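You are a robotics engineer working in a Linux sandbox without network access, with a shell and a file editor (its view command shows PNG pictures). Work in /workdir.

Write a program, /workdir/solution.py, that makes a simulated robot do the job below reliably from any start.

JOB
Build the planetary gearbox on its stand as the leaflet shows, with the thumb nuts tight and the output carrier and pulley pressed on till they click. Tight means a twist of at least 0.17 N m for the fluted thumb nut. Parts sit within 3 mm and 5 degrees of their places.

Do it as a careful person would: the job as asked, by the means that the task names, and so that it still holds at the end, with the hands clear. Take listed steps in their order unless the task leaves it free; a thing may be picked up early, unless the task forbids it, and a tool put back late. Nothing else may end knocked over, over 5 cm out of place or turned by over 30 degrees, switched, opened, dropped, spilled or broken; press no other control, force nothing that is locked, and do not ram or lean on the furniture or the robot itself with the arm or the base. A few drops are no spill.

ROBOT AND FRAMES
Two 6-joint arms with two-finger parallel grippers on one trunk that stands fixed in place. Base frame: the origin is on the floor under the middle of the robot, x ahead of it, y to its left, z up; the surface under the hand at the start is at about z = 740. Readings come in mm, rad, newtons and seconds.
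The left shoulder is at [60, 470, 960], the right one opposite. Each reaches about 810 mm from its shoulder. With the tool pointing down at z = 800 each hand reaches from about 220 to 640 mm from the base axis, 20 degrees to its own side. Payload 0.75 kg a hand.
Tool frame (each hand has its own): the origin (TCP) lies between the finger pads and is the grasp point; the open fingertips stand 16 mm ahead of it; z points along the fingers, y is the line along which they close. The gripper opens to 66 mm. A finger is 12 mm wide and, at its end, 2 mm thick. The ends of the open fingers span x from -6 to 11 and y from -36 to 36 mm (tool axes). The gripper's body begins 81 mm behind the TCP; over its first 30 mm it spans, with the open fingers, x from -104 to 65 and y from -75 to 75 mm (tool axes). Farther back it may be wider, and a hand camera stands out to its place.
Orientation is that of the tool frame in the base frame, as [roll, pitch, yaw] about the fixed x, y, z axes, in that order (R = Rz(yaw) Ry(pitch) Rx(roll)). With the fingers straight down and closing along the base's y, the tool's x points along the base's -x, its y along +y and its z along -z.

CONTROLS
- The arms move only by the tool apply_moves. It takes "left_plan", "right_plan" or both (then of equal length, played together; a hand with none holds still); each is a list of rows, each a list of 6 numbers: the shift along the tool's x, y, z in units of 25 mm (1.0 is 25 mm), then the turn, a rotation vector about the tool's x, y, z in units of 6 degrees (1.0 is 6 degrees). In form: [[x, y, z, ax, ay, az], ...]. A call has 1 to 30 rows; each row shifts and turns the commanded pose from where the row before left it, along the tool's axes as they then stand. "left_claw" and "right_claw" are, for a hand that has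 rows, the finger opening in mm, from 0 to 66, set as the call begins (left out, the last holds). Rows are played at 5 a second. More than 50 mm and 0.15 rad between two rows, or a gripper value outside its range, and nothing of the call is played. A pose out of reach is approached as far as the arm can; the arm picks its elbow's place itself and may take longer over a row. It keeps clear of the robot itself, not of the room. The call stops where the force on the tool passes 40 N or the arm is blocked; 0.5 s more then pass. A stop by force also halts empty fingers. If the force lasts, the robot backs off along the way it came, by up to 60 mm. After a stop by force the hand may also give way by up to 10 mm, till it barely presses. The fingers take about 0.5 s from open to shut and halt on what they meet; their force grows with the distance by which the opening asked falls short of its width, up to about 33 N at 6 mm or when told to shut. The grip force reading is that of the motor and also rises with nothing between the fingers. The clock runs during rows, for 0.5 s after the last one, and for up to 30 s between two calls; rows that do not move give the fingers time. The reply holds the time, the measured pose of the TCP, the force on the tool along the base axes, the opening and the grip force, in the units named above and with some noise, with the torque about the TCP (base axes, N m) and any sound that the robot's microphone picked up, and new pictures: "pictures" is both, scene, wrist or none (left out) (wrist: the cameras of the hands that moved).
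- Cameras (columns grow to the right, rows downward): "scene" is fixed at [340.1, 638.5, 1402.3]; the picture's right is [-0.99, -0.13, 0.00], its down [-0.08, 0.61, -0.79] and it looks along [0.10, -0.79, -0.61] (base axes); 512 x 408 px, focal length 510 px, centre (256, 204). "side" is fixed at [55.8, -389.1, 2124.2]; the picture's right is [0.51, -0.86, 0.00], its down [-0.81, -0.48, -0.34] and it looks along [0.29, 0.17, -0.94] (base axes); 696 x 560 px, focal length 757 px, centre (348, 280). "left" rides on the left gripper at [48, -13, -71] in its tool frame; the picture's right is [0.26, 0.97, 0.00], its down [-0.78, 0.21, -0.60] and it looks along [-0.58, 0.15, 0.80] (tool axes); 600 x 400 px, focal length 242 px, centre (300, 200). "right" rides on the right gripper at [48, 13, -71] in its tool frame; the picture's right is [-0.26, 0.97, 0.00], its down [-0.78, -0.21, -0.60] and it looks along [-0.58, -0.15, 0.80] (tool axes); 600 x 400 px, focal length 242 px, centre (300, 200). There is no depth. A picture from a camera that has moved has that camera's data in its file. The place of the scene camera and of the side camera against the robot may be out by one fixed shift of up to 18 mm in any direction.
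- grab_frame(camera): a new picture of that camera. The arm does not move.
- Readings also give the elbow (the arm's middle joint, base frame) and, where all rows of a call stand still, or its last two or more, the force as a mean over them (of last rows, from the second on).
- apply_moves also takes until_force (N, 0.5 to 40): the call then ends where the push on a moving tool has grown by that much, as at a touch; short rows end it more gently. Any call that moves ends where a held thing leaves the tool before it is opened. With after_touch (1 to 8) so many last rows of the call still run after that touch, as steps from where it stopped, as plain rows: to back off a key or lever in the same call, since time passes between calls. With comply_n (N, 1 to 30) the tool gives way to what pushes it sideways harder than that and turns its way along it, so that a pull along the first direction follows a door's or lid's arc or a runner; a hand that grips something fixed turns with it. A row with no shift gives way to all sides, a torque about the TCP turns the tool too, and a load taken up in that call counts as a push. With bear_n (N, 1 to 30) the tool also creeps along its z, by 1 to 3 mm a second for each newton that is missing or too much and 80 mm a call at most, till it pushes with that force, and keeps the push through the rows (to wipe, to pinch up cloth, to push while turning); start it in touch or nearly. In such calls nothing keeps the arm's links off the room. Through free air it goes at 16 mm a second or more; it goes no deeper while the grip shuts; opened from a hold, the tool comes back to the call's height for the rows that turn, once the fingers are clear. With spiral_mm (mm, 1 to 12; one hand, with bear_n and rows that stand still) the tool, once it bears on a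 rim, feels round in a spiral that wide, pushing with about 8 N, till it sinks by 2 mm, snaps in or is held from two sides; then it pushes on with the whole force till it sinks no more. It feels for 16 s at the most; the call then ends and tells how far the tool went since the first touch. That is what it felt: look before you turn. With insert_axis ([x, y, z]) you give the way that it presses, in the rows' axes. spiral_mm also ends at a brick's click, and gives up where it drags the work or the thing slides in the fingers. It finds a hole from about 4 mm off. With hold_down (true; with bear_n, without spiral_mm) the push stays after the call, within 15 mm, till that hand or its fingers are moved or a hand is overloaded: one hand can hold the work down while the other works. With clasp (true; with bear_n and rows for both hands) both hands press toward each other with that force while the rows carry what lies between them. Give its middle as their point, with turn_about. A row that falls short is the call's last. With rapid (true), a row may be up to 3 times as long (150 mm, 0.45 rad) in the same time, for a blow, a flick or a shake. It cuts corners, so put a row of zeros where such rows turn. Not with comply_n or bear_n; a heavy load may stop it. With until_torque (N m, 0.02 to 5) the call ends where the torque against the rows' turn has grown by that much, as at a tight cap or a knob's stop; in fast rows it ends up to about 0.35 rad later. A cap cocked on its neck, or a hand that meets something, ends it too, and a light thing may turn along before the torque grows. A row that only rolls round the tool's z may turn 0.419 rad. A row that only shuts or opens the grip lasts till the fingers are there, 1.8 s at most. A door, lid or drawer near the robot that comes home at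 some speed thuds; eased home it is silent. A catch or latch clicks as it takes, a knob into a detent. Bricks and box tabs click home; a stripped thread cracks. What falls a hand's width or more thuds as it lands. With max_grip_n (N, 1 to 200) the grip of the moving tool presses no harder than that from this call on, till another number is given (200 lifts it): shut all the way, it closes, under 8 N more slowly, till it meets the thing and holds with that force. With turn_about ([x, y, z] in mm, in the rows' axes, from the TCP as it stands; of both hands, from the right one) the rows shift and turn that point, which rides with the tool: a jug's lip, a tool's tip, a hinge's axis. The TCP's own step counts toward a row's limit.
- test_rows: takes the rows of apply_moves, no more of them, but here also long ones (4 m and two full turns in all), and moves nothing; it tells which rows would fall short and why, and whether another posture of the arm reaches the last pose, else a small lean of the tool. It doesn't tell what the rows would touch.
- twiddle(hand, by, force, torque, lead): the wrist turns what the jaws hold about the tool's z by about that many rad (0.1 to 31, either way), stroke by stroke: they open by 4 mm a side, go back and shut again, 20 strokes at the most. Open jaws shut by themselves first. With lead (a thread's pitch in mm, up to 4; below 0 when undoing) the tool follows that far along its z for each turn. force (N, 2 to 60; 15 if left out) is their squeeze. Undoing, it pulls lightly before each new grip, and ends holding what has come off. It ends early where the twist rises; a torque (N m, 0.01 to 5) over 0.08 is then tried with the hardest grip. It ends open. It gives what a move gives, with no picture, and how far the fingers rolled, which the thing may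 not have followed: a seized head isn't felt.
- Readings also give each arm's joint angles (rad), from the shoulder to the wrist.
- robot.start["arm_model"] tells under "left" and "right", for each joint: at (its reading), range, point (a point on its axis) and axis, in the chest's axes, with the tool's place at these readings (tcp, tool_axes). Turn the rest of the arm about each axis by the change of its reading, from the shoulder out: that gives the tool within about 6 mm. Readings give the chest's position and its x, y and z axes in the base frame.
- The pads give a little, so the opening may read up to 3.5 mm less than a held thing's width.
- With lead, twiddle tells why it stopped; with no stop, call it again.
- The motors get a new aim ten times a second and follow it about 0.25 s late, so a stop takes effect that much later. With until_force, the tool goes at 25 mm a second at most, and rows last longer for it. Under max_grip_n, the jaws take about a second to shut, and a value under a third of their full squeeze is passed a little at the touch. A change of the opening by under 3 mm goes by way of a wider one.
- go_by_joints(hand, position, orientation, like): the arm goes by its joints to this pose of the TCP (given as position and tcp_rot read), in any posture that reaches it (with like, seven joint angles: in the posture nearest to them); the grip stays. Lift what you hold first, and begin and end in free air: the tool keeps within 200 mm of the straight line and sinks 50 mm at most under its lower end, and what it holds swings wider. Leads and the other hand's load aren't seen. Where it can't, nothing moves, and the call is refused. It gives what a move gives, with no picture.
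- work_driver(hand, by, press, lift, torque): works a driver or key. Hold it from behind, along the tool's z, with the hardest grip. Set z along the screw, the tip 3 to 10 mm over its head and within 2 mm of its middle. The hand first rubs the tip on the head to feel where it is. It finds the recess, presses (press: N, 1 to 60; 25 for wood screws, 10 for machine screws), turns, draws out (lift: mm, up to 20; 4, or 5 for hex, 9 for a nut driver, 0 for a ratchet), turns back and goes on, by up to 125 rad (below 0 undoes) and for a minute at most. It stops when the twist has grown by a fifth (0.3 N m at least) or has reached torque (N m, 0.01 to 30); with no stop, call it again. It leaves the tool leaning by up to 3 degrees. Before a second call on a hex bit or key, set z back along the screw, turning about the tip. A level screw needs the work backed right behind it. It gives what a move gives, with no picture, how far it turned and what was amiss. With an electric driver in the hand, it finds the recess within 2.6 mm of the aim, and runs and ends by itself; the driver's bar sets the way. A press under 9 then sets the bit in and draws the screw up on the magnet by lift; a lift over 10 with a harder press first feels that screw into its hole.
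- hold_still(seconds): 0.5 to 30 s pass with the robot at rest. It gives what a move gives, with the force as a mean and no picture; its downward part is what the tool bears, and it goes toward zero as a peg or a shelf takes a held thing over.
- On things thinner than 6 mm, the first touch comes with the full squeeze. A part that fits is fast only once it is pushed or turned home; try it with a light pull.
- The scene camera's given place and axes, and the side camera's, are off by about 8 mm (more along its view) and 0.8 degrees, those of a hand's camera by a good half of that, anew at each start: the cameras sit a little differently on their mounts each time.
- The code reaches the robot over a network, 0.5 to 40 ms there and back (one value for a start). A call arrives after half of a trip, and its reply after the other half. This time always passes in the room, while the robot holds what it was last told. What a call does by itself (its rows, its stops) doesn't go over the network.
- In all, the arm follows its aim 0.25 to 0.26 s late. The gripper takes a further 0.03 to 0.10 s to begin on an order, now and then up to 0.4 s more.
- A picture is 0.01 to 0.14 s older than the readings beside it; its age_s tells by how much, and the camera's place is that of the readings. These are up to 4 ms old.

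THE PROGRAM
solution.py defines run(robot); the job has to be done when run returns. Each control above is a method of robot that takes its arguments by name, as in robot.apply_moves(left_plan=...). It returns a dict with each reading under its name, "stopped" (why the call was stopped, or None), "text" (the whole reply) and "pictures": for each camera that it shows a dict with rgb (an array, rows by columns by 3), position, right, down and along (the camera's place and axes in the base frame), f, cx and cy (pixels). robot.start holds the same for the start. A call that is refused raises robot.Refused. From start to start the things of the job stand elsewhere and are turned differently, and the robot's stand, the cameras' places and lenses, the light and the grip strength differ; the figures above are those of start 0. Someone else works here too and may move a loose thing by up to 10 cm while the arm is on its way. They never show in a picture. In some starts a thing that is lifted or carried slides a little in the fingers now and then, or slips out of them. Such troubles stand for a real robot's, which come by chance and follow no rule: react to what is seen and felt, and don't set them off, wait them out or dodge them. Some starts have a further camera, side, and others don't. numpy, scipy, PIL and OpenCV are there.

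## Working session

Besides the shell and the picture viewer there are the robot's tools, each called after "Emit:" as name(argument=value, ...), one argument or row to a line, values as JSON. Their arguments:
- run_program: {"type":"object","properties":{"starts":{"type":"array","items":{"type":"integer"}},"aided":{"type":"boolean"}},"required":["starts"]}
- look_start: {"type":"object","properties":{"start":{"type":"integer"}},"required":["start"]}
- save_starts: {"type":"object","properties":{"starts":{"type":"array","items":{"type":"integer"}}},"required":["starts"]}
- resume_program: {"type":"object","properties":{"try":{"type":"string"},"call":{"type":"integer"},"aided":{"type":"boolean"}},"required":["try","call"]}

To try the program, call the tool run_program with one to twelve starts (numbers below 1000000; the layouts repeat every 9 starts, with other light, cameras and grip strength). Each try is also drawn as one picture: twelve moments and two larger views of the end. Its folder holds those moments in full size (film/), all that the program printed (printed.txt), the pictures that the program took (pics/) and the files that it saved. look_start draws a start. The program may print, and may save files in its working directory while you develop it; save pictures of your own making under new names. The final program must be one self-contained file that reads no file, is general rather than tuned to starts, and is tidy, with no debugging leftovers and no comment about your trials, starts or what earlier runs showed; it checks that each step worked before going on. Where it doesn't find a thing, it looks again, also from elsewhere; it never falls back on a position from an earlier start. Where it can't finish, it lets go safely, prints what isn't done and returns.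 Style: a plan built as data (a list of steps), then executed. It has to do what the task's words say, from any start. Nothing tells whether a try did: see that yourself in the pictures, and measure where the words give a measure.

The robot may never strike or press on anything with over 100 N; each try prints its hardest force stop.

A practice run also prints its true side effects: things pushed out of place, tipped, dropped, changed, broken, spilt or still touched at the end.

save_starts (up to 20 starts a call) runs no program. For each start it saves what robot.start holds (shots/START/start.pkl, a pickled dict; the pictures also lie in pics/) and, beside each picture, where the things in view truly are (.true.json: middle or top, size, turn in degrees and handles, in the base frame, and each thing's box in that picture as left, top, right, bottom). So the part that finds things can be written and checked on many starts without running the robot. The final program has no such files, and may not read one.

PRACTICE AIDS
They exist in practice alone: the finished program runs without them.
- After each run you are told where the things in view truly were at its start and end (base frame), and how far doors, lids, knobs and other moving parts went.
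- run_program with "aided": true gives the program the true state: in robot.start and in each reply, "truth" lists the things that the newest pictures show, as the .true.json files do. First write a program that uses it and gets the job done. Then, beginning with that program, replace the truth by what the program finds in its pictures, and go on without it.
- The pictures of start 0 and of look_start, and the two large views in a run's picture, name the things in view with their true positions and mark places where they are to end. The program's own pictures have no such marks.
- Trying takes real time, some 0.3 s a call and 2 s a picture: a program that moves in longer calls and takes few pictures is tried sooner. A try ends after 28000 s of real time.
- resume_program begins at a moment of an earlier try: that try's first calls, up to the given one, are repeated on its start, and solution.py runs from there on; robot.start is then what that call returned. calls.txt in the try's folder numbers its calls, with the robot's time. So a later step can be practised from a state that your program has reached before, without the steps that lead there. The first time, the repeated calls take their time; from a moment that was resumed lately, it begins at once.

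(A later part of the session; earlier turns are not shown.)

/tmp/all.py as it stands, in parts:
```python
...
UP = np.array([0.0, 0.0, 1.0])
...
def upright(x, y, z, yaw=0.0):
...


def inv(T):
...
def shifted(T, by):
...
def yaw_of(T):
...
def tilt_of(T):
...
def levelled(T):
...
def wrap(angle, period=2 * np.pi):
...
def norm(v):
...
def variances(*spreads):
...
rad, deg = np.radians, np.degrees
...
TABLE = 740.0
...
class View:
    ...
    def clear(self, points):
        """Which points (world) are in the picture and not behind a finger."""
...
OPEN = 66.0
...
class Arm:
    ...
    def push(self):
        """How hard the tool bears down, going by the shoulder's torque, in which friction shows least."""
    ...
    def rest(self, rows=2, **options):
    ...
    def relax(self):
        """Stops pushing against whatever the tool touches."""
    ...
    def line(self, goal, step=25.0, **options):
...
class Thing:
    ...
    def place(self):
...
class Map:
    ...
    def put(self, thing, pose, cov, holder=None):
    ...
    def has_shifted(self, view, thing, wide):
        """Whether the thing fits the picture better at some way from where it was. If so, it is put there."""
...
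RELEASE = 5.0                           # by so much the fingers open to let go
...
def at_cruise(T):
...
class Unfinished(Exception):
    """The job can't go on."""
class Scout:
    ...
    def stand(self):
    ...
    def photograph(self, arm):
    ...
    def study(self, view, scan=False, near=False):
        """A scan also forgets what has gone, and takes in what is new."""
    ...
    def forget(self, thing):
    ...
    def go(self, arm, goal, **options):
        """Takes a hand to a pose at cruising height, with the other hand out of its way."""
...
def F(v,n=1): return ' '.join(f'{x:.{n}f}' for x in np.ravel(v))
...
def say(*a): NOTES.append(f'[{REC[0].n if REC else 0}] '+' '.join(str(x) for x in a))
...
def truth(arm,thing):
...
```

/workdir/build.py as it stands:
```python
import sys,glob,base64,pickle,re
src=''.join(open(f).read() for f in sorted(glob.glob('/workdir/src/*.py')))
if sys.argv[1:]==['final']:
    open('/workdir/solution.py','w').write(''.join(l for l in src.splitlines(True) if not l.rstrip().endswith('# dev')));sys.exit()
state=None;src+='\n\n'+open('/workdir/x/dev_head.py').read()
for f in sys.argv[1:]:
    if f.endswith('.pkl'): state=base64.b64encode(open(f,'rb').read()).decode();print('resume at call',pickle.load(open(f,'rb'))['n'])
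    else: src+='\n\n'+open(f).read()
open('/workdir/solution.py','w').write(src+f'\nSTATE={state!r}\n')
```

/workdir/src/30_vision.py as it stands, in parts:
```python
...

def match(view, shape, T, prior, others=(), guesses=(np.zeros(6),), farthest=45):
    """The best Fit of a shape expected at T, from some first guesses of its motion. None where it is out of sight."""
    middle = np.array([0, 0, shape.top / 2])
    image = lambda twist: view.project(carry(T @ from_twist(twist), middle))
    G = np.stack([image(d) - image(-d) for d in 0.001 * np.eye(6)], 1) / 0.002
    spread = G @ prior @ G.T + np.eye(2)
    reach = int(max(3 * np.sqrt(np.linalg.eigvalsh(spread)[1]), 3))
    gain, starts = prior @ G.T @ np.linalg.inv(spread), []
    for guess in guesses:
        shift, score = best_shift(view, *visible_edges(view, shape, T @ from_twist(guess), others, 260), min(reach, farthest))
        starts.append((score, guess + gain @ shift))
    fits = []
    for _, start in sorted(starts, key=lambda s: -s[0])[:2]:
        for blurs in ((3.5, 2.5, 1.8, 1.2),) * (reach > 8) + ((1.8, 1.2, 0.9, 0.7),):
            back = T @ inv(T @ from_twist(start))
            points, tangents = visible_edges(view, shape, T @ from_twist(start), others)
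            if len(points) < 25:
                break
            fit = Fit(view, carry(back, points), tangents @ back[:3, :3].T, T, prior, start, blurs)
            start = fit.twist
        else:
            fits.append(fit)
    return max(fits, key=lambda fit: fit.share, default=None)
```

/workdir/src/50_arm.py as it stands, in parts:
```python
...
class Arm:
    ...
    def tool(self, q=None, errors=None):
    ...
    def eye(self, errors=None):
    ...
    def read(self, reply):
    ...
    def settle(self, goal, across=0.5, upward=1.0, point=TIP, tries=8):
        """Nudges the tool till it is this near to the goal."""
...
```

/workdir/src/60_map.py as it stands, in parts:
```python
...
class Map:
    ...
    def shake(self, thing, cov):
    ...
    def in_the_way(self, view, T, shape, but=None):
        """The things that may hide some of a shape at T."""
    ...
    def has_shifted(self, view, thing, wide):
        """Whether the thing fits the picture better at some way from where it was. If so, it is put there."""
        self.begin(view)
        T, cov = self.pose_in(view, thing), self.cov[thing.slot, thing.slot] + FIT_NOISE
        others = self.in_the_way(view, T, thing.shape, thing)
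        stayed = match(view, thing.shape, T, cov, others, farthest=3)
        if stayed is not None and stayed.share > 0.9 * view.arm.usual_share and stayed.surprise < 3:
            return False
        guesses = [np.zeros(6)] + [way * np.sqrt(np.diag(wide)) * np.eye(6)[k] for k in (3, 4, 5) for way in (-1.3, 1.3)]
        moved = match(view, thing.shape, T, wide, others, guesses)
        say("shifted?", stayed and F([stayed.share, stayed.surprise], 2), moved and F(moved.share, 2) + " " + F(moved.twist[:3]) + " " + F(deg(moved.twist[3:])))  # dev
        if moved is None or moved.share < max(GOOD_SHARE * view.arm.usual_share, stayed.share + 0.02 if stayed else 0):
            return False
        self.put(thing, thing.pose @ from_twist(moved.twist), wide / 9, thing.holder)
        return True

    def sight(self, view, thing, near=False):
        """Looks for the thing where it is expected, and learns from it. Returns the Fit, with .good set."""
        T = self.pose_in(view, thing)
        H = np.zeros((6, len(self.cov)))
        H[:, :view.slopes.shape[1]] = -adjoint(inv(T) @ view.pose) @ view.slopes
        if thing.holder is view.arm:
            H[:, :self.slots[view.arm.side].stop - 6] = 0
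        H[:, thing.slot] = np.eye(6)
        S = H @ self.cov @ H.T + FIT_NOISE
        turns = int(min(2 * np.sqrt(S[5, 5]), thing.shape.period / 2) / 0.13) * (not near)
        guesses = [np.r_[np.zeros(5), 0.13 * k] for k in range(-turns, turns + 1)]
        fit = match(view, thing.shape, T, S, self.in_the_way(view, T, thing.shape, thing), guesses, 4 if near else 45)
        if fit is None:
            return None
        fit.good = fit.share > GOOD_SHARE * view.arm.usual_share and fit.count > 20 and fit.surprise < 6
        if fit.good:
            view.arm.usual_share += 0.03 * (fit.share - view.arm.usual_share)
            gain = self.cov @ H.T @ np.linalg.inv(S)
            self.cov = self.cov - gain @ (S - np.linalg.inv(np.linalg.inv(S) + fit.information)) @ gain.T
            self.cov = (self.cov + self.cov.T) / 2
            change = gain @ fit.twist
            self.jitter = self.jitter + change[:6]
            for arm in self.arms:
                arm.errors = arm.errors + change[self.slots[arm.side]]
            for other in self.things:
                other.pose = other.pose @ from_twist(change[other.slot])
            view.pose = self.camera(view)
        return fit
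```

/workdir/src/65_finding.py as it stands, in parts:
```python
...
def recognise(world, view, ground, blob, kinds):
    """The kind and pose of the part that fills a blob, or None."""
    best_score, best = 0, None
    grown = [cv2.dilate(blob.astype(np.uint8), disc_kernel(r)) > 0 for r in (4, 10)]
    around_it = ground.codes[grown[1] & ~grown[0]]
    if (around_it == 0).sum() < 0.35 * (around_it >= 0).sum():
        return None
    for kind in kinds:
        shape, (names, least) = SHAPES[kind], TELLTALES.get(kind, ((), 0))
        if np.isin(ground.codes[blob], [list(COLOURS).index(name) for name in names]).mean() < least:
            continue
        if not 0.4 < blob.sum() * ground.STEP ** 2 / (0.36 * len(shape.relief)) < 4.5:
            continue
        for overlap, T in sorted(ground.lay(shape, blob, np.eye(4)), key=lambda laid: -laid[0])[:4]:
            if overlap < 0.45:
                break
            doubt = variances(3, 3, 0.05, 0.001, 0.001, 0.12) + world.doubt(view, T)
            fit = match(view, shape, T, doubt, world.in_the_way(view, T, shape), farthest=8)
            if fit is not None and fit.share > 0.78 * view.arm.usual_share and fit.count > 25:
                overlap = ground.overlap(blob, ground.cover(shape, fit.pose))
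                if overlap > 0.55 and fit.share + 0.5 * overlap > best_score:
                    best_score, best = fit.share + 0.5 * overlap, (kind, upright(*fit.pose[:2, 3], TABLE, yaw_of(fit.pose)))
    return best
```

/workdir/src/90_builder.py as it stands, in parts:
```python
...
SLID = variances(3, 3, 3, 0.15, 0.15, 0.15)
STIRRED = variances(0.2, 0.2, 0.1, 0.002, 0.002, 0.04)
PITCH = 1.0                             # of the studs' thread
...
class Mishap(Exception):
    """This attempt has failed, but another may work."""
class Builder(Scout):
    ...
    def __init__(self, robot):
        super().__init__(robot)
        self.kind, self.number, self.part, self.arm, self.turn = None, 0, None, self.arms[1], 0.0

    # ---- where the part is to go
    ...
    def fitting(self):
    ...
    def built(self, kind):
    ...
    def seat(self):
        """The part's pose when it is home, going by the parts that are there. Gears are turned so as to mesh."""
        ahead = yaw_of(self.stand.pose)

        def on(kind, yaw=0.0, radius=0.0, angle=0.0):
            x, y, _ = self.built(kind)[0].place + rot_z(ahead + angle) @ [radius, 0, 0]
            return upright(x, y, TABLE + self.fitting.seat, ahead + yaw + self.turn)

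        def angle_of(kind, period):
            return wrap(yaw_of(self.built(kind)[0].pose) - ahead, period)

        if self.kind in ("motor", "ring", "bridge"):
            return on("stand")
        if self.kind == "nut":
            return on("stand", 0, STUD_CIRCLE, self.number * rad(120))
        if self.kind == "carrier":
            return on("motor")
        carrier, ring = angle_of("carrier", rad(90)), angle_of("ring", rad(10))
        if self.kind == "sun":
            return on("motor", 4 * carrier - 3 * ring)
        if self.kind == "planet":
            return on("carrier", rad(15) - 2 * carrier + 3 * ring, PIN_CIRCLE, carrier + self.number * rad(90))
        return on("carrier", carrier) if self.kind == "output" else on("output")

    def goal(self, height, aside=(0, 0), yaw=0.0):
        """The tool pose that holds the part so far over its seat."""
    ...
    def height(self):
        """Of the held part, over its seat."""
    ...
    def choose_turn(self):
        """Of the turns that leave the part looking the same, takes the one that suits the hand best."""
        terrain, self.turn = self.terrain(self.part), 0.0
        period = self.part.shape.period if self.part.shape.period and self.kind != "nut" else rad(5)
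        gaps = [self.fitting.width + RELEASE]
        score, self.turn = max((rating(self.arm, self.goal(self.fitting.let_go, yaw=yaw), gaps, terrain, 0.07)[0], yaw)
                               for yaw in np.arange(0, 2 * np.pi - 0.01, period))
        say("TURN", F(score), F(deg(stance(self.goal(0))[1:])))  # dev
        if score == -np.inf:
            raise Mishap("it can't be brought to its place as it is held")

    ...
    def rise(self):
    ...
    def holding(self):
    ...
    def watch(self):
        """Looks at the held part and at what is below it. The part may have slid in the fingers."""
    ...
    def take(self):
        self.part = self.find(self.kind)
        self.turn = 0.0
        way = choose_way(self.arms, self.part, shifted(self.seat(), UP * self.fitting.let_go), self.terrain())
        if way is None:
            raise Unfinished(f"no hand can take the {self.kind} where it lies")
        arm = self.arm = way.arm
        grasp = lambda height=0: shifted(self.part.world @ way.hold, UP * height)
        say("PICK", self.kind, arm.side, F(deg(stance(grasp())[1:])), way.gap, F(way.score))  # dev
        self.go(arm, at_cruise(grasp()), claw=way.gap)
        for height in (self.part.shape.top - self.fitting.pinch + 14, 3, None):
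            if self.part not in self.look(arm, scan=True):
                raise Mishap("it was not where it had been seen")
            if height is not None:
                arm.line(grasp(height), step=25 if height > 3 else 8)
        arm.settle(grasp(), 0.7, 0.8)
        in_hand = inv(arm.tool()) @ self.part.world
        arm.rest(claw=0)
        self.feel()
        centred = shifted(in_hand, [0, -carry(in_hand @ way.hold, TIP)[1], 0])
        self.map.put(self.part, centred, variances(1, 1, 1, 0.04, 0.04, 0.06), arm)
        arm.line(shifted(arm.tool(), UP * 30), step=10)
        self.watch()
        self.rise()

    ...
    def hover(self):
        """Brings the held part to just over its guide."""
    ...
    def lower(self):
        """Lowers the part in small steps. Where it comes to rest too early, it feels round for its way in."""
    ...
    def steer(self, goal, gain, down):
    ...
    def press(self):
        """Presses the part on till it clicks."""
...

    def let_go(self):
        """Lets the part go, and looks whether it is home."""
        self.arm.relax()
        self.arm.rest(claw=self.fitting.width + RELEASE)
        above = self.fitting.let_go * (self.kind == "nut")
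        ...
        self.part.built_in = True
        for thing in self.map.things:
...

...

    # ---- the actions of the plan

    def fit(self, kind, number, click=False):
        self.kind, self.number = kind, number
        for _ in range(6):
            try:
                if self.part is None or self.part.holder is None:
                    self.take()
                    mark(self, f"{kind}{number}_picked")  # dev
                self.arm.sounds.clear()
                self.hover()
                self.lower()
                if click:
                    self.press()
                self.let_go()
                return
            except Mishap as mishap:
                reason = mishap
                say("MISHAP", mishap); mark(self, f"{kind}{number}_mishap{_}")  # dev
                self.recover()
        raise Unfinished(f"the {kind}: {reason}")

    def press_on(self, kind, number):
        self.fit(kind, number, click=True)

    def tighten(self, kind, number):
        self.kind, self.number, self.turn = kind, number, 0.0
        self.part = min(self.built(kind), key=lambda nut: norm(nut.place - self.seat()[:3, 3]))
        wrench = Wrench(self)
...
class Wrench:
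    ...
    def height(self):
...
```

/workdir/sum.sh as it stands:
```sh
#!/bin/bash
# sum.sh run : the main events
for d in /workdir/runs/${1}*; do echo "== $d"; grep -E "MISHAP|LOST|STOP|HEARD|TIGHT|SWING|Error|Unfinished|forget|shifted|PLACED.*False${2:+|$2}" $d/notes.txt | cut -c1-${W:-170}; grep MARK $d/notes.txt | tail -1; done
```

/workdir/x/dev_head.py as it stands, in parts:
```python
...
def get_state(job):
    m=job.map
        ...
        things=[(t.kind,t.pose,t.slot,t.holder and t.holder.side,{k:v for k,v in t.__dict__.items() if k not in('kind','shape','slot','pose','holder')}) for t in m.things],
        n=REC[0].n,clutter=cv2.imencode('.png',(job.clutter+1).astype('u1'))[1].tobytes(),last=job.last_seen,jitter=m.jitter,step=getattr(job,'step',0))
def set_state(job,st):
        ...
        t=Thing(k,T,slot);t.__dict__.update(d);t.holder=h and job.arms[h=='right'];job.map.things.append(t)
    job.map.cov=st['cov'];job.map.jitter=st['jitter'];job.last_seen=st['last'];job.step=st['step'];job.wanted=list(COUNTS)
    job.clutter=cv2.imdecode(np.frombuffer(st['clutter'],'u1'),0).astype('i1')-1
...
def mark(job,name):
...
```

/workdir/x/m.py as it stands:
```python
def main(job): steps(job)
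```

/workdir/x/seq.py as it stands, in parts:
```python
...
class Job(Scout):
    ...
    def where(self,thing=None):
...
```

View /workdir/v/a.png

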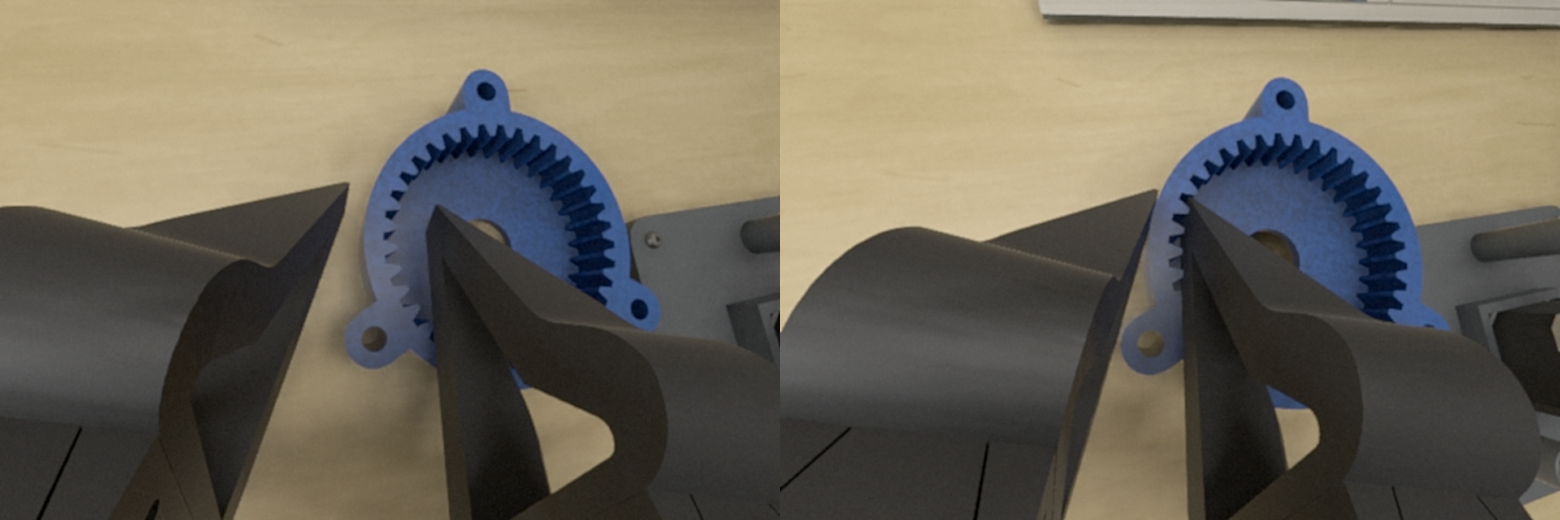

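```bash
cd /workdir
python3 - <<'EOF'
import re
def sub(f,a,b,n=1):
    s=open(f).read();assert s.count(a)>=1,(f,a);open(f,'w').write(s.replace(a,b,n))
sub('src/30_vision.py','''def match(view, shape, T, prior, others=(), guesses=(np.zeros(6),), farthest=45):''','''def yaw_guesses(shape, farthest):
    """Turns about the shape's axis up to this angle, so close together that no tooth is taken for its neighbour."""
    step = min(0.13, 3 / shape.radius)
    count = int(min(farthest, shape.period / 2) / step)
    return [np.r_[np.zeros(5), step * k] for k in range(-count, count + 1)]


def match(view, shape, T, prior, others=(), guesses=(np.zeros(6),), farthest=45):''')
sub('src/30_vision.py','key=lambda s: -s[0])[:2]:','key=lambda s: -s[0])[:2 + len(starts) // 8]:')
sub('src/60_map.py','''        guesses = [np.zeros(6)] + [way * np.sqrt(np.diag(wide)) * np.eye(6)[k] for k in (3, 4, 5) for way in (-1.3, 1.3)]
''','''        spread = np.sqrt(np.diag(wide))
        guesses = yaw_guesses(thing.shape, 2 * spread[5]) + [way * spread * np.eye(6)[k] for k in (3, 4) for way in (-1.3, 1.3)]
''')
sub('src/60_map.py','''        turns = int(min(2 * np.sqrt(S[5, 5]), thing.shape.period / 2) / 0.13) * (not near)
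        guesses = [np.r_[np.zeros(5), 0.13 * k] for k in range(-turns, turns + 1)]
''','''        guesses = yaw_guesses(thing.shape, 0 if near else 2 * np.sqrt(S[5, 5]))
''')
sub('src/65_finding.py','world.in_the_way(view, T, shape), farthest=8)','world.in_the_way(view, T, shape), yaw_guesses(shape, 0.12), 8)')

f='src/90_builder.py'
sub(f,'''        self.kind, self.number, self.part, self.arm, self.turn = None, 0, None, self.arms[1], 0.0
''','''        self.kind, self.number, self.part, self.arm = None, 0, None, self.arms[1]
        self.turn, self.resting_place = 0.0, None
''')
sub(f,'''        ahead = yaw_of(self.stand.pose)

''','''        if self.resting_place is not None:
            return upright(*self.resting_place, TABLE, self.turn)
        ahead = yaw_of(self.stand.pose)

''')
sub(f,'''        period = self.part.shape.period if self.part.shape.period and self.kind != "nut" else rad(5)
''','''        period = self.part.shape.period if self.resting_place is None and self.kind != "nut" else 0
''')
sub(f,"for yaw in np.arange(0, 2 * np.pi - 0.01, period))","for yaw in np.arange(0, 2 * np.pi - 0.01, period or rad(5)))")
sub(f,'''    def let_go(self):''','''    def square_up(self):
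        """Turns the carrier by the part in hand till its pins stand on the stand's axes."""
        for _ in range(4):
            self.map.shake(self.part, variances(0.5, 0.5, 0, 0, 0, 0.04))
            self.watch()
            off = wrap(yaw_of(self.part.world) - yaw_of(self.stand.pose), rad(90))
            say("SQUARE", F(deg(off)))  # dev
            if abs(off) < rad(1.2):
                return
            about = levelled(self.part.world)
            self.arm.settle(about @ upright(0, 0, 0, -off) @ inv(about) @ self.arm.tool(), 0.4, 2, tries=2)
            for thing in self.built("carrier") + self.built("planet") + self.built("sun"):
                self.map.shake(thing, variances(0.5, 0.5, 0, 0, 0, 0.1))

    def let_go(self):''')
EOF
grep -n "def settle" -A10 src/50_arm.py
```

```text
208:    def settle(self, goal, across=0.5, upward=1.0, point=TIP, tries=8):
209-        """Nudges the tool till it is this near to the goal."""
210-        for _ in range(tries):
211-            shift, turn = self.miss(goal, point)
212-            if norm(shift[:2]) < across and abs(shift[2]) < upward and norm(turn) < 0.02:
213-                return True
214-            self.nudge(0.85 * shift, 0.85 * turn, point)
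215-        return False
```

```bash
cd /workdir && cat > v/ed.py <<'EOF'
def sub(f,a,b,n=1):
    s=open(f).read();assert s.count(a)>=1,(f,a);open(f,'w').write(s.replace(a,b,n))
def between(f,a,b,new):
    s=open(f).read();i=s.index(a);j=s.index(b,i);open(f,'w').write(s[:i]+new+s[j:])
EOF
python3 - <<'EOF'
exec(open('v/ed.py').read())
f='src/90_builder.py'
between(f,'    def square_up(self):','    # ---- the actions of the plan','''    def square_up(self):
        """Turns the carrier, by the part in hand, till its pins stand on the stand's axes."""
        for _ in range(4):
            self.map.shake(self.part, SWIVELLED)
            self.watch()
            turn = wrap(yaw_of(self.stand.pose) - yaw_of(self.part.world), rad(90))
            say("SQUARE", F(deg(turn)))  # dev
            if abs(turn) < rad(1.2):
                return
            axis = levelled(self.part.world)
            motion = axis @ upright(0, 0, 0, turn) @ inv(axis)
            self.arm.settle(motion @ self.arm.tool(), 0.3, 2, tries=2)
            for kind, spin in (("carrier", 0), ("planet", -3), ("sun", 3)):
                for thing in self.built(kind):
                    thing.pose = motion @ thing.pose @ upright(0, 0, 0, spin * turn)

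    def let_go(self, expected):
        """Lets the part go, and looks whether it is where it should be."""
        self.arm.relax()
        self.arm.rest(claw=self.fitting.width + RELEASE)
        self.map.put(self.part, expected, LEFT_ALONE)
        for thing in self.map.things:
            if thing.built_in and thing is not self.stand:
                self.map.shake(thing, STIRRED)
        self.arm.line(shifted(self.arm.tool(), UP * 25), step=8)
        self.photograph(self.arm)
        self.map.has_shifted(self.view, self.part, SLID)
        seen = self.part in self.study(self.view)
        say("PLACED", self.kind, seen, self.where(), truth(self.arm, self.part))  # dev
        self.rise()
        off = self.part.place - expected[:3, 3]
        return seen and norm(off[:2]) < 2.5 and off[2] < 3 + self.fitting.let_go and tilt_of(self.part.pose) < rad(5)

    def put_back(self):
        """Stands the part on the table where it came from, to be taken anew."""
        self.resting_place = self.origin
        try:
            self.choose_turn()
            self.go(self.arm, at_cruise(self.goal(0)))
            self.arm.line(self.goal(10))
            while self.height() > -2 and self.arm.push() < 4 and self.holding():
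                self.steer(self.goal(0), 0.5, 2)
            self.let_go(self.seat())
        finally:
            self.resting_place = None

    def recover(self, again):
        """Gets the hand back to cruising height, and the map to say where the part is."""
        if self.part.holder is not None and self.holding():
            self.rise()
            if again:
                self.put_back()
            return
        if self.part.holder is not None:
            say("LOST at", F(self.part.place))  # dev
            self.forget(self.part)
            self.part.holder = None
        self.arm.rest(claw=min(self.fitting.width + 12, OPEN))
        self.rise()

''')
between(f,'    def fit(self, kind','    def press_on','''    def fit(self, kind, number, click=False):
        self.kind, self.number, failures = kind, number, 0
        for _ in range(8):
            try:
                if self.part is None or self.part.holder is None:
                    self.take()
                    failures = 0
                    mark(self, f"{kind}{number}_picked")  # dev
                self.arm.sounds.clear()
                self.hover()
                self.lower()
                if click:
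                    self.press()
                if kind in ("carrier", "output"):
                    self.square_up()
                if not self.let_go(shifted(self.seat(), UP * self.fitting.let_go * (kind == "nut"))):
                    raise Mishap("it is not home")
                self.part.built_in = True
                return
            except Mishap as mishap:
                reason, failures = mishap, failures + 1
                say("MISHAP", mishap); mark(self, f"{kind}{number}_mishap{_}")  # dev
                self.recover(again=failures > 1)
        raise Unfinished(f"the {kind}: {reason}")

''')
sub(f,'''STIRRED =''','''SWIVELLED = variances(0.5, 0.5, 0, 0, 0, 0.04)
LEFT_ALONE = variances(0.7, 0.7, 0.7, 0.015, 0.015, 0.06)
STIRRED =''')
sub(f,"self.turn, self.resting_place = 0.0, None","self.turn, self.origin, self.resting_place = 0.0, None, None")
sub(f,'''        in_hand = inv(arm.tool()) @ self.part.world
''','''        in_hand = inv(arm.tool()) @ self.part.world
        if self.part.place[2] < TABLE + 4:
            self.origin = self.part.place[:2]
''')
sub('x/dev_head.py',"step=getattr(job,'step',0))","step=getattr(job,'step',0),origin=job.origin)")
sub('x/dev_head.py',"job.step=st['step'];","job.step=st['step'];job.origin=st.get('origin');")
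EOF
./py build.py x/m.py
```

```text
(no output)
```

Emit:
run_program(
  starts=[2,4,9,5],
  aided=true,
)

```text
start 2: the program ran to its end; ended at 557 s after 395 calls; force stops 0; side effects: none; picture: runs/030_start2/film.png
truly, at the start (base frame, mm): sun gear middle [438.0, -141.0, 749.0], turned -70.0 degrees; bare stepper motor middle [526.0, 107.0, 771.0], turned -113.0 degrees; ring gear housing middle [655.0, 83.0, 751.0], turned -95.0 degrees; pinned planet carrier middle [429.0, 160.0, 755.0], turned -75.0 degrees; bearing bridge middle [688.0, -173.0, 758.0], turned -95.0 degrees; sealed bearing middle [684.0, -326.0, 744.0], turned -104.0 degrees; spacer collar middle [614.0, -384.0, 744.0], turned -105.0 degrees; planet gear middle [397.0, -201.0, 749.0], turned 76.0 degrees; planet gear middle [502.0, -222.0, 749.0], turned 137.0 degrees; planet gear middle [492.0, -123.0, 749.0], turned 47.0 degrees; planet gear middle [603.0, -184.0, 749.0], turned 72.0 degrees; output carrier middle [595.0, -302.0, 765.0], turned -56.0 degrees; belt pulley middle [430.0, -365.0, 748.0], turned -122.0 degrees; fluted thumb nut middle [718.0, -396.0, 748.0], turned -96.0 degrees; fluted thumb nut middle [616.0, -469.0, 748.0], turned -59.0 degrees; fluted thumb nut middle [565.0, -412.0, 748.0], turned -119.0 degrees
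truly, at the end (base frame, mm): sun gear middle [585.0, -40.0, 804.0], turned -76.0 degrees; bare stepper motor middle [585.0, -40.0, 777.0], turned -90.0 degrees; ring gear housing middle [592.0, -41.0, 795.0], turned -90.0 degrees; pinned planet carrier middle [585.0, -40.0, 805.0], turned -86.0 degrees; bearing bridge middle [688.0, -173.0, 758.0], turned -95.0 degrees; sealed bearing middle [684.0, -326.0, 744.0], turned -104.0 degrees; spacer collar middle [614.0, -384.0, 744.0], turned -105.0 degrees; planet gear middle [562.0, -42.0, 804.0], turned 8.0 degrees; planet gear middle [587.0, -64.0, 804.0], turned -173.0 degrees; planet gear middle [609.0, -39.0, 804.0], turned 9.0 degrees; planet gear middle [584.0, -16.0, 804.0], turned 128.0 degrees; output carrier middle [595.0, -302.0, 765.0], turned -56.0 degrees; belt pulley middle [430.0, -365.0, 748.0], turned -122.0 degrees; fluted thumb nut middle [718.0, -396.0, 748.0], turned -96.0 degrees; fluted thumb nut middle [616.0, -469.0, 748.0], turned -59.0 degrees; fluted thumb nut middle [565.0, -412.0, 748.0], turned -119.0 degrees
CRASH

start 4: the program ran to its end; ended at 181 s after 85 calls; force stops 0; side effects: none; picture: runs/030_start4/film.png
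truly, at the start (base frame, mm): sun gear middle [505.0, -64.0, 749.0], turned -104.0 degrees; bare stepper motor middle [480.0, 69.0, 771.0], turned -103.0 degrees; ring gear housing middle [659.0, 117.0, 751.0], turned -94.0 degrees; pinned planet carrier middle [430.0, 209.0, 755.0], turned -92.0 degrees; bearing bridge middle [658.0, -197.0, 758.0], turned -96.0 degrees; sealed bearing middle [696.0, -285.0, 744.0], turned -91.0 degrees; spacer collar middle [589.0, -415.0, 744.0], turned -75.0 degrees; planet gear middle [444.0, -208.0, 749.0], turned 103.0 degrees; planet gear middle [483.0, -315.0, 749.0], turned 122.0 degrees; planet gear middle [498.0, -175.0, 749.0], turned 32.0 degrees; planet gear middle [441.0, -128.0, 749.0], turned 100.0 degrees; output carrier middle [585.0, -305.0, 765.0], turned -60.0 degrees; belt pulley middle [418.0, -347.0, 748.0], turned -111.0 degrees; fluted thumb nut middle [715.0, -377.0, 748.0], turned -79.0 degrees; fluted thumb nut middle [598.0, -468.0, 748.0], turned -84.0 degrees; fluted thumb nut middle [467.0, -428.0, 748.0], turned -69.0 degrees
truly, at the end (base frame, mm): sun gear middle [505.0, -64.0, 749.0], turned -104.0 degrees; bare stepper motor middle [585.0, -40.0, 777.0], turned -180.0 degrees; ring gear housing middle [602.0, 126.0, 751.0], turned -94.0 degrees; pinned planet carrier middle [430.0, 209.0, 755.0], turned -92.0 degrees; bearing bridge middle [658.0, -197.0, 758.0], turned -96.0 degrees; sealed bearing middle [696.0, -285.0, 744.0], turned -91.0 degrees; spacer collar middle [589.0, -415.0, 744.0], turned -75.0 degrees; planet gear middle [444.0, -208.0, 749.0], turned 103.0 degrees; planet gear middle [483.0, -315.0, 749.0], turned 122.0 degrees; planet gear middle [498.0, -175.0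, 749.0], turned 32.0 degrees; planet gear middle [441.0, -128.0, 749.0], turned 100.0 degrees; output carrier middle [585.0, -305.0, 765.0], turned -60.0 degrees; belt pulley middle [418.0, -347.0, 748.0], turned -111.0 degrees; fluted thumb nut middle [715.0, -377.0, 748.0], turned -79.0 degrees; fluted thumb nut middle [598.0, -468.0, 748.0], turned -84.0 degrees; fluted thumb nut middle [467.0, -428.0, 748.0], turned -69.0 degrees
CRASH

start 9: the program ran to its end; ended at 376 s after 239 calls; force stops 0; side effects: gb planet2 is still touched; picture: runs/030_start9/film.png
truly, at the start (base frame, mm): sun gear middle [351.0, -125.0, 749.0], turned -113.0 degrees; bare stepper motor middle [408.0, -50.0, 771.0], turned -55.0 degrees; ring gear housing middle [639.0, 43.0, 751.0], turned -88.0 degrees; pinned planet carrier middle [616.0, 197.0, 755.0], turned -69.0 degrees; bearing bridge middle [654.0, -227.0, 758.0], turned -88.0 degrees; sealed bearing middle [575.0, -262.0, 744.0], turned -115.0 degrees; spacer collar middle [474.0, -424.0, 744.0], turned -96.0 degrees; planet gear middle [453.0, -200.0, 749.0], turned 68.0 degrees; planet gear middle [440.0, -275.0, 749.0], turned 150.0 degrees; planet gear middle [450.0, -138.0, 749.0], turned 18.0 degrees; planet gear middle [548.0, -204.0, 749.0], turned 87.0 degrees; output carrier middle [557.0, -354.0, 765.0], turned -91.0 degrees; belt pulley middle [342.0, -339.0, 748.0], turned -108.0 degrees; fluted thumb nut middle [633.0, -425.0, 748.0], turned -78.0 degrees; fluted thumb nut middle [706.0, -447.0, 748.0], turned -114.0 degrees; fluted thumb nut middle [435.0, -505.0, 748.0], turned -64.0 degrees
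truly, at the end (base frame, mm): sun gear middle [535.0, -90.0, 804.0], turned -115.0 degrees; bare stepper motor middle [535.0, -90.0, 777.0], turned -180.0 degrees; ring gear housing middle [542.0, -90.0, 795.0], turned -90.0 degrees; pinned planet carrier middle [535.0, -90.0, 805.0], turned -89.0 degrees; bearing bridge middle [654.0, -227.0, 758.0], turned -88.0 degrees; sealed bearing middle [575.0, -262.0, 744.0], turned -115.0 degrees; spacer collar middle [474.0, -424.0, 744.0], turned -96.0 degrees; planet gear middle [453.0, -200.0, 749.0], turned 68.0 degrees; planet gear middle [440.0, -275.0, 749.0], turned 150.0 degrees; planet gear middle [562.0, -91.0, 904.0], turned 72.0 degrees; planet gear middle [548.0, -204.0, 749.0], turned 87.0 degrees; output carrier middle [557.0, -354.0, 765.0], turned -91.0 degrees; belt pulley middle [342.0, -339.0, 748.0], turned -108.0 degrees; fluted thumb nut middle [633.0, -425.0, 748.0], turned -78.0 degrees; fluted thumb nut middle [706.0, -447.0, 748.0], turned -114.0 degrees; fluted thumb nut middle [435.0, -505.0, 748.0], turned -64.0 degrees
CRASH

start 5: the program ran to its end; ended at 360 s after 217 calls; force stops 0; side effects: none; picture: runs/030_start5/film.png
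truly, at the start (base frame, mm): sun gear middle [501.0, -97.0, 749.0], turned -72.0 degrees; bare stepper motor middle [444.0, 21.0, 771.0], turned -74.0 degrees; ring gear housing middle [654.0, 131.0, 751.0], turned -105.0 degrees; pinned planet carrier middle [519.0, 227.0, 755.0], turned -92.0 degrees; bearing bridge middle [686.0, -221.0, 758.0], turned -100.0 degrees; sealed bearing middle [661.0, -320.0, 744.0], turned -79.0 degrees; spacer collar middle [498.0, -313.0, 744.0], turned -68.0 degrees; planet gear middle [448.0, -152.0, 749.0], turned 94.0 degrees; planet gear middle [504.0, -259.0, 749.0], turned 102.0 degrees; planet gear middle [504.0, -160.0, 749.0], turned 55.0 degrees; planet gear middle [587.0, -192.0, 749.0], turned 42.0 degrees; output carrier middle [585.0, -305.0, 765.0], turned -60.0 degrees; belt pulley middle [446.0, -273.0, 748.0], turned -55.0 degrees; fluted thumb nut middle [699.0, -382.0, 748.0], turned -63.0 degrees; fluted thumb nut middle [510.0, -397.0, 748.0], turned -126.0 degrees; fluted thumb nut middle [455.0, -382.0, 748.0], turned -51.0 degrees
truly, at the end (base frame, mm): sun gear middle [501.0, -97.0, 749.0], turned -72.0 degrees; bare stepper motor middle [585.0, -40.0, 777.0], turned -180.0 degrees; ring gear housing middle [654.0, 137.0, 751.0], turned -36.0 degrees; pinned planet carrier middle [519.0, 227.0, 755.0], turned -92.0 degrees; bearing bridge middle [686.0, -221.0, 758.0], turned -100.0 degrees; sealed bearing middle [661.0, -320.0, 744.0], turned -79.0 degrees; spacer collar middle [498.0, -313.0, 744.0], turned -68.0 degrees; planet gear middle [448.0, -152.0, 749.0], turned 94.0 degrees; planet gear middle [504.0, -259.0, 749.0], turned 102.0 degrees; planet gear middle [504.0, -160.0, 749.0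], turned 55.0 degrees; planet gear middle [587.0, -192.0, 749.0], turned 42.0 degrees; output carrier middle [585.0, -305.0, 765.0], turned -60.0 degrees; belt pulley middle [446.0, -273.0, 748.0], turned -55.0 degrees; fluted thumb nut middle [699.0, -382.0, 748.0], turned -63.0 degrees; fluted thumb nut middle [510.0, -397.0, 748.0], turned -126.0 degrees; fluted thumb nut middle [455.0, -382.0, 748.0], turned -51.0 degrees
CRASH
```

```bash
cd /workdir; W=200 ./sum.sh 030 "SQUARE|TURN -inf|PICK"; for s in 2 4 9 5; do tail -3 runs/030_start$s/notes.txt | cut -c1-200; done
```

```text
== /workdir/runs/030_start2
[23] STOP left None ["left hand out of reach, approached as far as the arm can: row 15 (row 15: the arm can't take that pose from this posture; short by 12.0 mm and 0.035 rad)"] -0.73 0.02 2.11 1.51 -
[28] PICK motor left -78.6 45.9 21.8 5.7
[69] PICK ring left -15.1 46.1 26.4 6.4
[85] shifted? 0.56 1.36 0.58 0.9 0.5 0.7 -0.8 0.6 -1.7
[86] TURN -inf 111.7 44.8
[86] MISHAP it can't be brought to its place as it is held
[86] TURN -inf 111.7 44.8
[86] MISHAP it can't be brought to its place as it is held
[102] PICK ring left -20.3 46.3 26.4 7.0
[114] shifted? 0.25 1.95 0.60 1.9 1.9 1.0 0.3 0.4 -4.6
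[121] shifted? 0.58 0.17 0.58 0.0 0.0 0.0 0.1 0.0 -0.1
[157] PICK carrier left -14.5 46.0 23.8 12.2
[191] shifted? 0.57 0.28 0.57 -0.0 0.0 0.0 0.2 0.0 0.0
[191] SQUARE -0.1
[196] PICK sun right 19.7 46.0 31.6 9.9
[237] PICK planet right 81.9 38.0 31.6 8.5
[278] PICK planet right 1.6 38.0 31.6 12.3
[313] PICK planet right -2.7 38.0 31.6 9.4
[354] PICK planet right 86.4 38.0 31.6 10.9
    raise Unfinished(f"no hand can take the {self.kind} where it lies")
<run_path>.Unfinished: no hand can take the output where it lies
[395] MARK planet2_fit
== /workdir/runs/030_start4
[27] PICK motor right 76.6 46.1 21.8 13.6
[42] STOP right None ["right hand out of reach, approached as far as the arm can: row 11 (row 11: the arm can't take that pose from this posture; short by 8.0 mm and 0.052 rad)"] 0.81 0.84 0.94 1.42 0
[44] shifted? 0.69 3.31 0.71 -1.3 -0.2 -0.9 -0.4 1.0 0.9
[65] PICK ring left -59.4 46.0 26.4 9.0
[67] STOP left None ["left hand out of reach, approached as far as the arm can: row 13 (row 13: the arm can't take that pose from this posture; short by 10.0 mm and 0.035 rad)"] -0.65 0.17 1.89 1.98 0
[71] MISHAP it was not where it had been seen
[73] PICK ring left -14.4 46.1 17.4 3.7
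[75] MISHAP it was not where it had been seen
[76] PICK ring left -19.4 46.0 21.4 6.0
[78] MISHAP it was not where it had been seen
[79] PICK ring left -19.4 46.0 17.4 4.1
[81] MISHAP it was not where it had been seen
[82] PICK ring left -19.4 46.0 26.4 6.5
[84] MISHAP it was not where it had been seen
    raise Unfinished(f"no hand can take the {self.kind} where it lies")
<run_path>.Unfinished: no hand can take the ring where it lies
[84] MARK ring0_mishap4
== /workdir/runs/030_start5
[23] STOP left None ["left hand out of reach, approached as far as the arm can: row 10 (row 10: the arm can't take that pose from this posture; short by 4.0 mm and 0.017 rad)"] -0.75 0.00 2.15 1.54 -0
[40] PICK motor right 107.0 46.0 21.8 13.1
[82] PICK ring left -73.6 46.0 26.4 7.3
[103] TURN -inf 59.2 45.8
[103] MISHAP it can't be brought to its place as it is held
[103] TURN -inf 59.2 45.8
[103] MISHAP it can't be brought to its place as it is held
[121] PICK ring left -4.6 46.8 26.4 7.3
[131] shifted? 0.54 1.97 0.55 1.9 0.3 -0.0 -0.5 -0.4 2.3
[132] TURN -inf 58.5 46.4
[132] MISHAP it can't be brought to its place as it is held
[132] TURN -inf 58.5 46.4
[132] MISHAP it can't be brought to its place as it is held
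[150] PICK ring left -5.6 46.8 26.4 7.3
[166] shifted? 0.29 2.62 0.55 3.4 0.3 1.1 -1.2 0.1 5.3
[167] TURN -inf 56.1 45.9
[167] MISHAP it can't be brought to its place as it is held
[167] TURN -inf 56.1 45.9
[167] MISHAP it can't be brought to its place as it is held
[182] shifted? 0.59 3.04 0.58 -0.7 1.9 -0.5 -0.6 1.2 -0.4
[183] PICK ring left -5.4 46.7 26.4 5.7
[198] shifted? 0.53 1.43 0.54 1.3 0.1 0.6 -0.8 -0.2 1.5
[201] TURN -inf 59.5 46.0
[201] MISHAP it can't be brought to its place as it is held
[201] TURN -inf 59.5 46.0
[201] MISHAP it can't be brought to its place as it is held
    raise Unfinished(f"the {kind}: {reason}")
<run_path>.Unfinished: the ring: it can't be brought to its place as it is held
[201] MARK ring0_mishap7
== /workdir/runs/030_start9
[39] PICK motor right 125.3 34.1 21.8 13.7
[78] PICK ring left -12.7 46.1 26.4 7.7
[136] PICK carrier left -3.0 46.0 23.8 11.4
[175] shifted? 0.68 3.37 0.69 0.4 1.5 0.6 -0.2 -1.1 3.8
[175] SQUARE -3.9
[178] SQUARE -1.2
[183] PICK sun right 2.7 34.0 31.6 8.3
[225] PICK planet right 4.0 30.0 31.6 11.9
[236] MARK planet0_picked
    raise Unfinished(f"no hand can take the {self.kind} where it lies")
<run_path>.Unfinished: no hand can take the output where it lies

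    raise Unfinished(f"no hand can take the {self.kind} where it lies")
<run_path>.Unfinished: no hand can take the ring where it lies

Refused: row 4 steps farther than a row can; nothing moved

    raise Unfinished(f"the {kind}: {reason}")
<run_path>.Unfinished: the ring: it can't be brought to its place as it is held
```

```bash
cd /workdir && sed -n '/PICK ring/,$p' runs/030_start4/notes.txt | cut -c1-200 | head -50; tail -22 runs/030_start9/notes.txt | cut -c1-200
```

```text
[65] PICK ring left -59.4 46.0 26.4 9.0
[67] STOP left None ["left hand out of reach, approached as far as the arm can: row 13 (row 13: the arm can't take that pose from this posture; short by 10.0 mm and 0.035 rad)"] -0.65 0.17 1.89 1.98 0
[69] look left sta:0.61/1.2 mot:0.70/4.4 bri:0.63/1.5 rin:0.63/0.9 sun:0.59/1.2 pla:0.56/0.7 pla:0.57/0.8 jit -0.0 -0.1 -0.0
[71] look left sta:0.62/1.8 mot:0.63/2.0 rin:0.05/0.5 sun:0.67/0.8 jit -0.1 0.2 0.3
[71] MISHAP it was not where it had been seen
[71] MARK ring0_mishap0
[73] PICK ring left -14.4 46.1 17.4 3.7
[75] look left bri:0.64/1.5 rin:0.10/0.3 jit -0.1 -0.1 0.1
[75] MISHAP it was not where it had been seen
[75] MARK ring0_mishap1
[76] PICK ring left -19.4 46.0 21.4 6.0
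[78] look left bri:0.64/1.0 rin:0.11/0.8 jit -0.1 -0.1 0.0
[78] MISHAP it was not where it had been seen
[78] MARK ring0_mishap2
[79] PICK ring left -19.4 46.0 17.4 4.1
[81] look left bri:0.64/1.1 rin:0.09/0.3 jit -0.1 -0.1 0.0
[81] MISHAP it was not where it had been seen
[81] MARK ring0_mishap3
[82] PICK ring left -19.4 46.0 26.4 6.5
[84] look left bri:0.62/0.8 rin:0.09/1.3 jit -0.0 -0.1 0.0
[84] MISHAP it was not where it had been seen
[84] MARK ring0_mishap4
[85] Traceback (most recent call last):
  File "solution.py", line 1695, in dev_run
    main(job)
    ~~~~^^^^^
  File "solution.py", line 1718, in main
    def main(job): steps(job)
                   ~~~~~^^^^^
  File "solution.py", line 1713, in steps
    getattr(job,s.action)(s.kind,s.number);job.step=n+1;mark(job,f'{s.kind}{s.number}_{s.action}')
    ~~~~~~~~~~~~~~~~~~~~~^^^^^^^^^^^^^^^^^
  File "solution.py", line 1527, in fit
    self.take()
    ~~~~~~~~~^^
  File "solution.py", line 1382, in take
    raise Unfinished(f"no hand can take the {self.kind} where it lies")
<run_path>.Unfinished: no hand can take the ring where it lies

[236] MARK planet0_picked
[236] TURN 7.8 57.6 30.1
[238] look right sta:0.69/1.4 rin:0.55/0.6 car:0.67/0.8 sun:0.54/0.4 pla*:0.65/1.0 bri:0.61/0.5 pla:0.56/1.0 pla:0.56/0.5 jit 0.1 -0.2 -0.0
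[238]  held off 2.4 -0.7 101.7 | 0.6 0.1 -0.1 F -2.5 -1.4 -0.0 push -0.1 gap 13.8 truth [562.0, -91.0, 904.0] yaw 72.0 tilt 1
[238] TURN 9.4 -2.3 29.9
[238] n np.linspace(0, 1, count + 1)[1:]], **options)
                        ^^^^^^^^^^^^^^^^^^^^^^^^^^^^^^^^^^^^^^^^^^^^^^^^^^^^^^
  File "solution.py", line 704, in follow
    return self.send(aims, **options)
           ~~~~~~~~~^^^^^^^^^^^^^^^^^
  File "solution.py", line 677, in send
    self.read(self.robot.apply_moves(**{self.side + "_plan": plan}, **options))
              ~~~~~~~~~~~~~~~~~~~~~~^^^^^^^^^^^^^^^^^^^^^^^^^^^^^^^^^^^^^^^^^^
  File "solution.py", line 1668, in g
    o=f(**kw);s.n+=1;s.log.append((k,kw,{a:({c:{x:y for x,y in p.items() if x!='rgb'} for c,p in b.items()} if a=='pictures' else b) for a,b in o.items()}));return o
           ~~~~~~~~~~~~^^
Refused: row 4 steps farther than a row can; nothing moved
```

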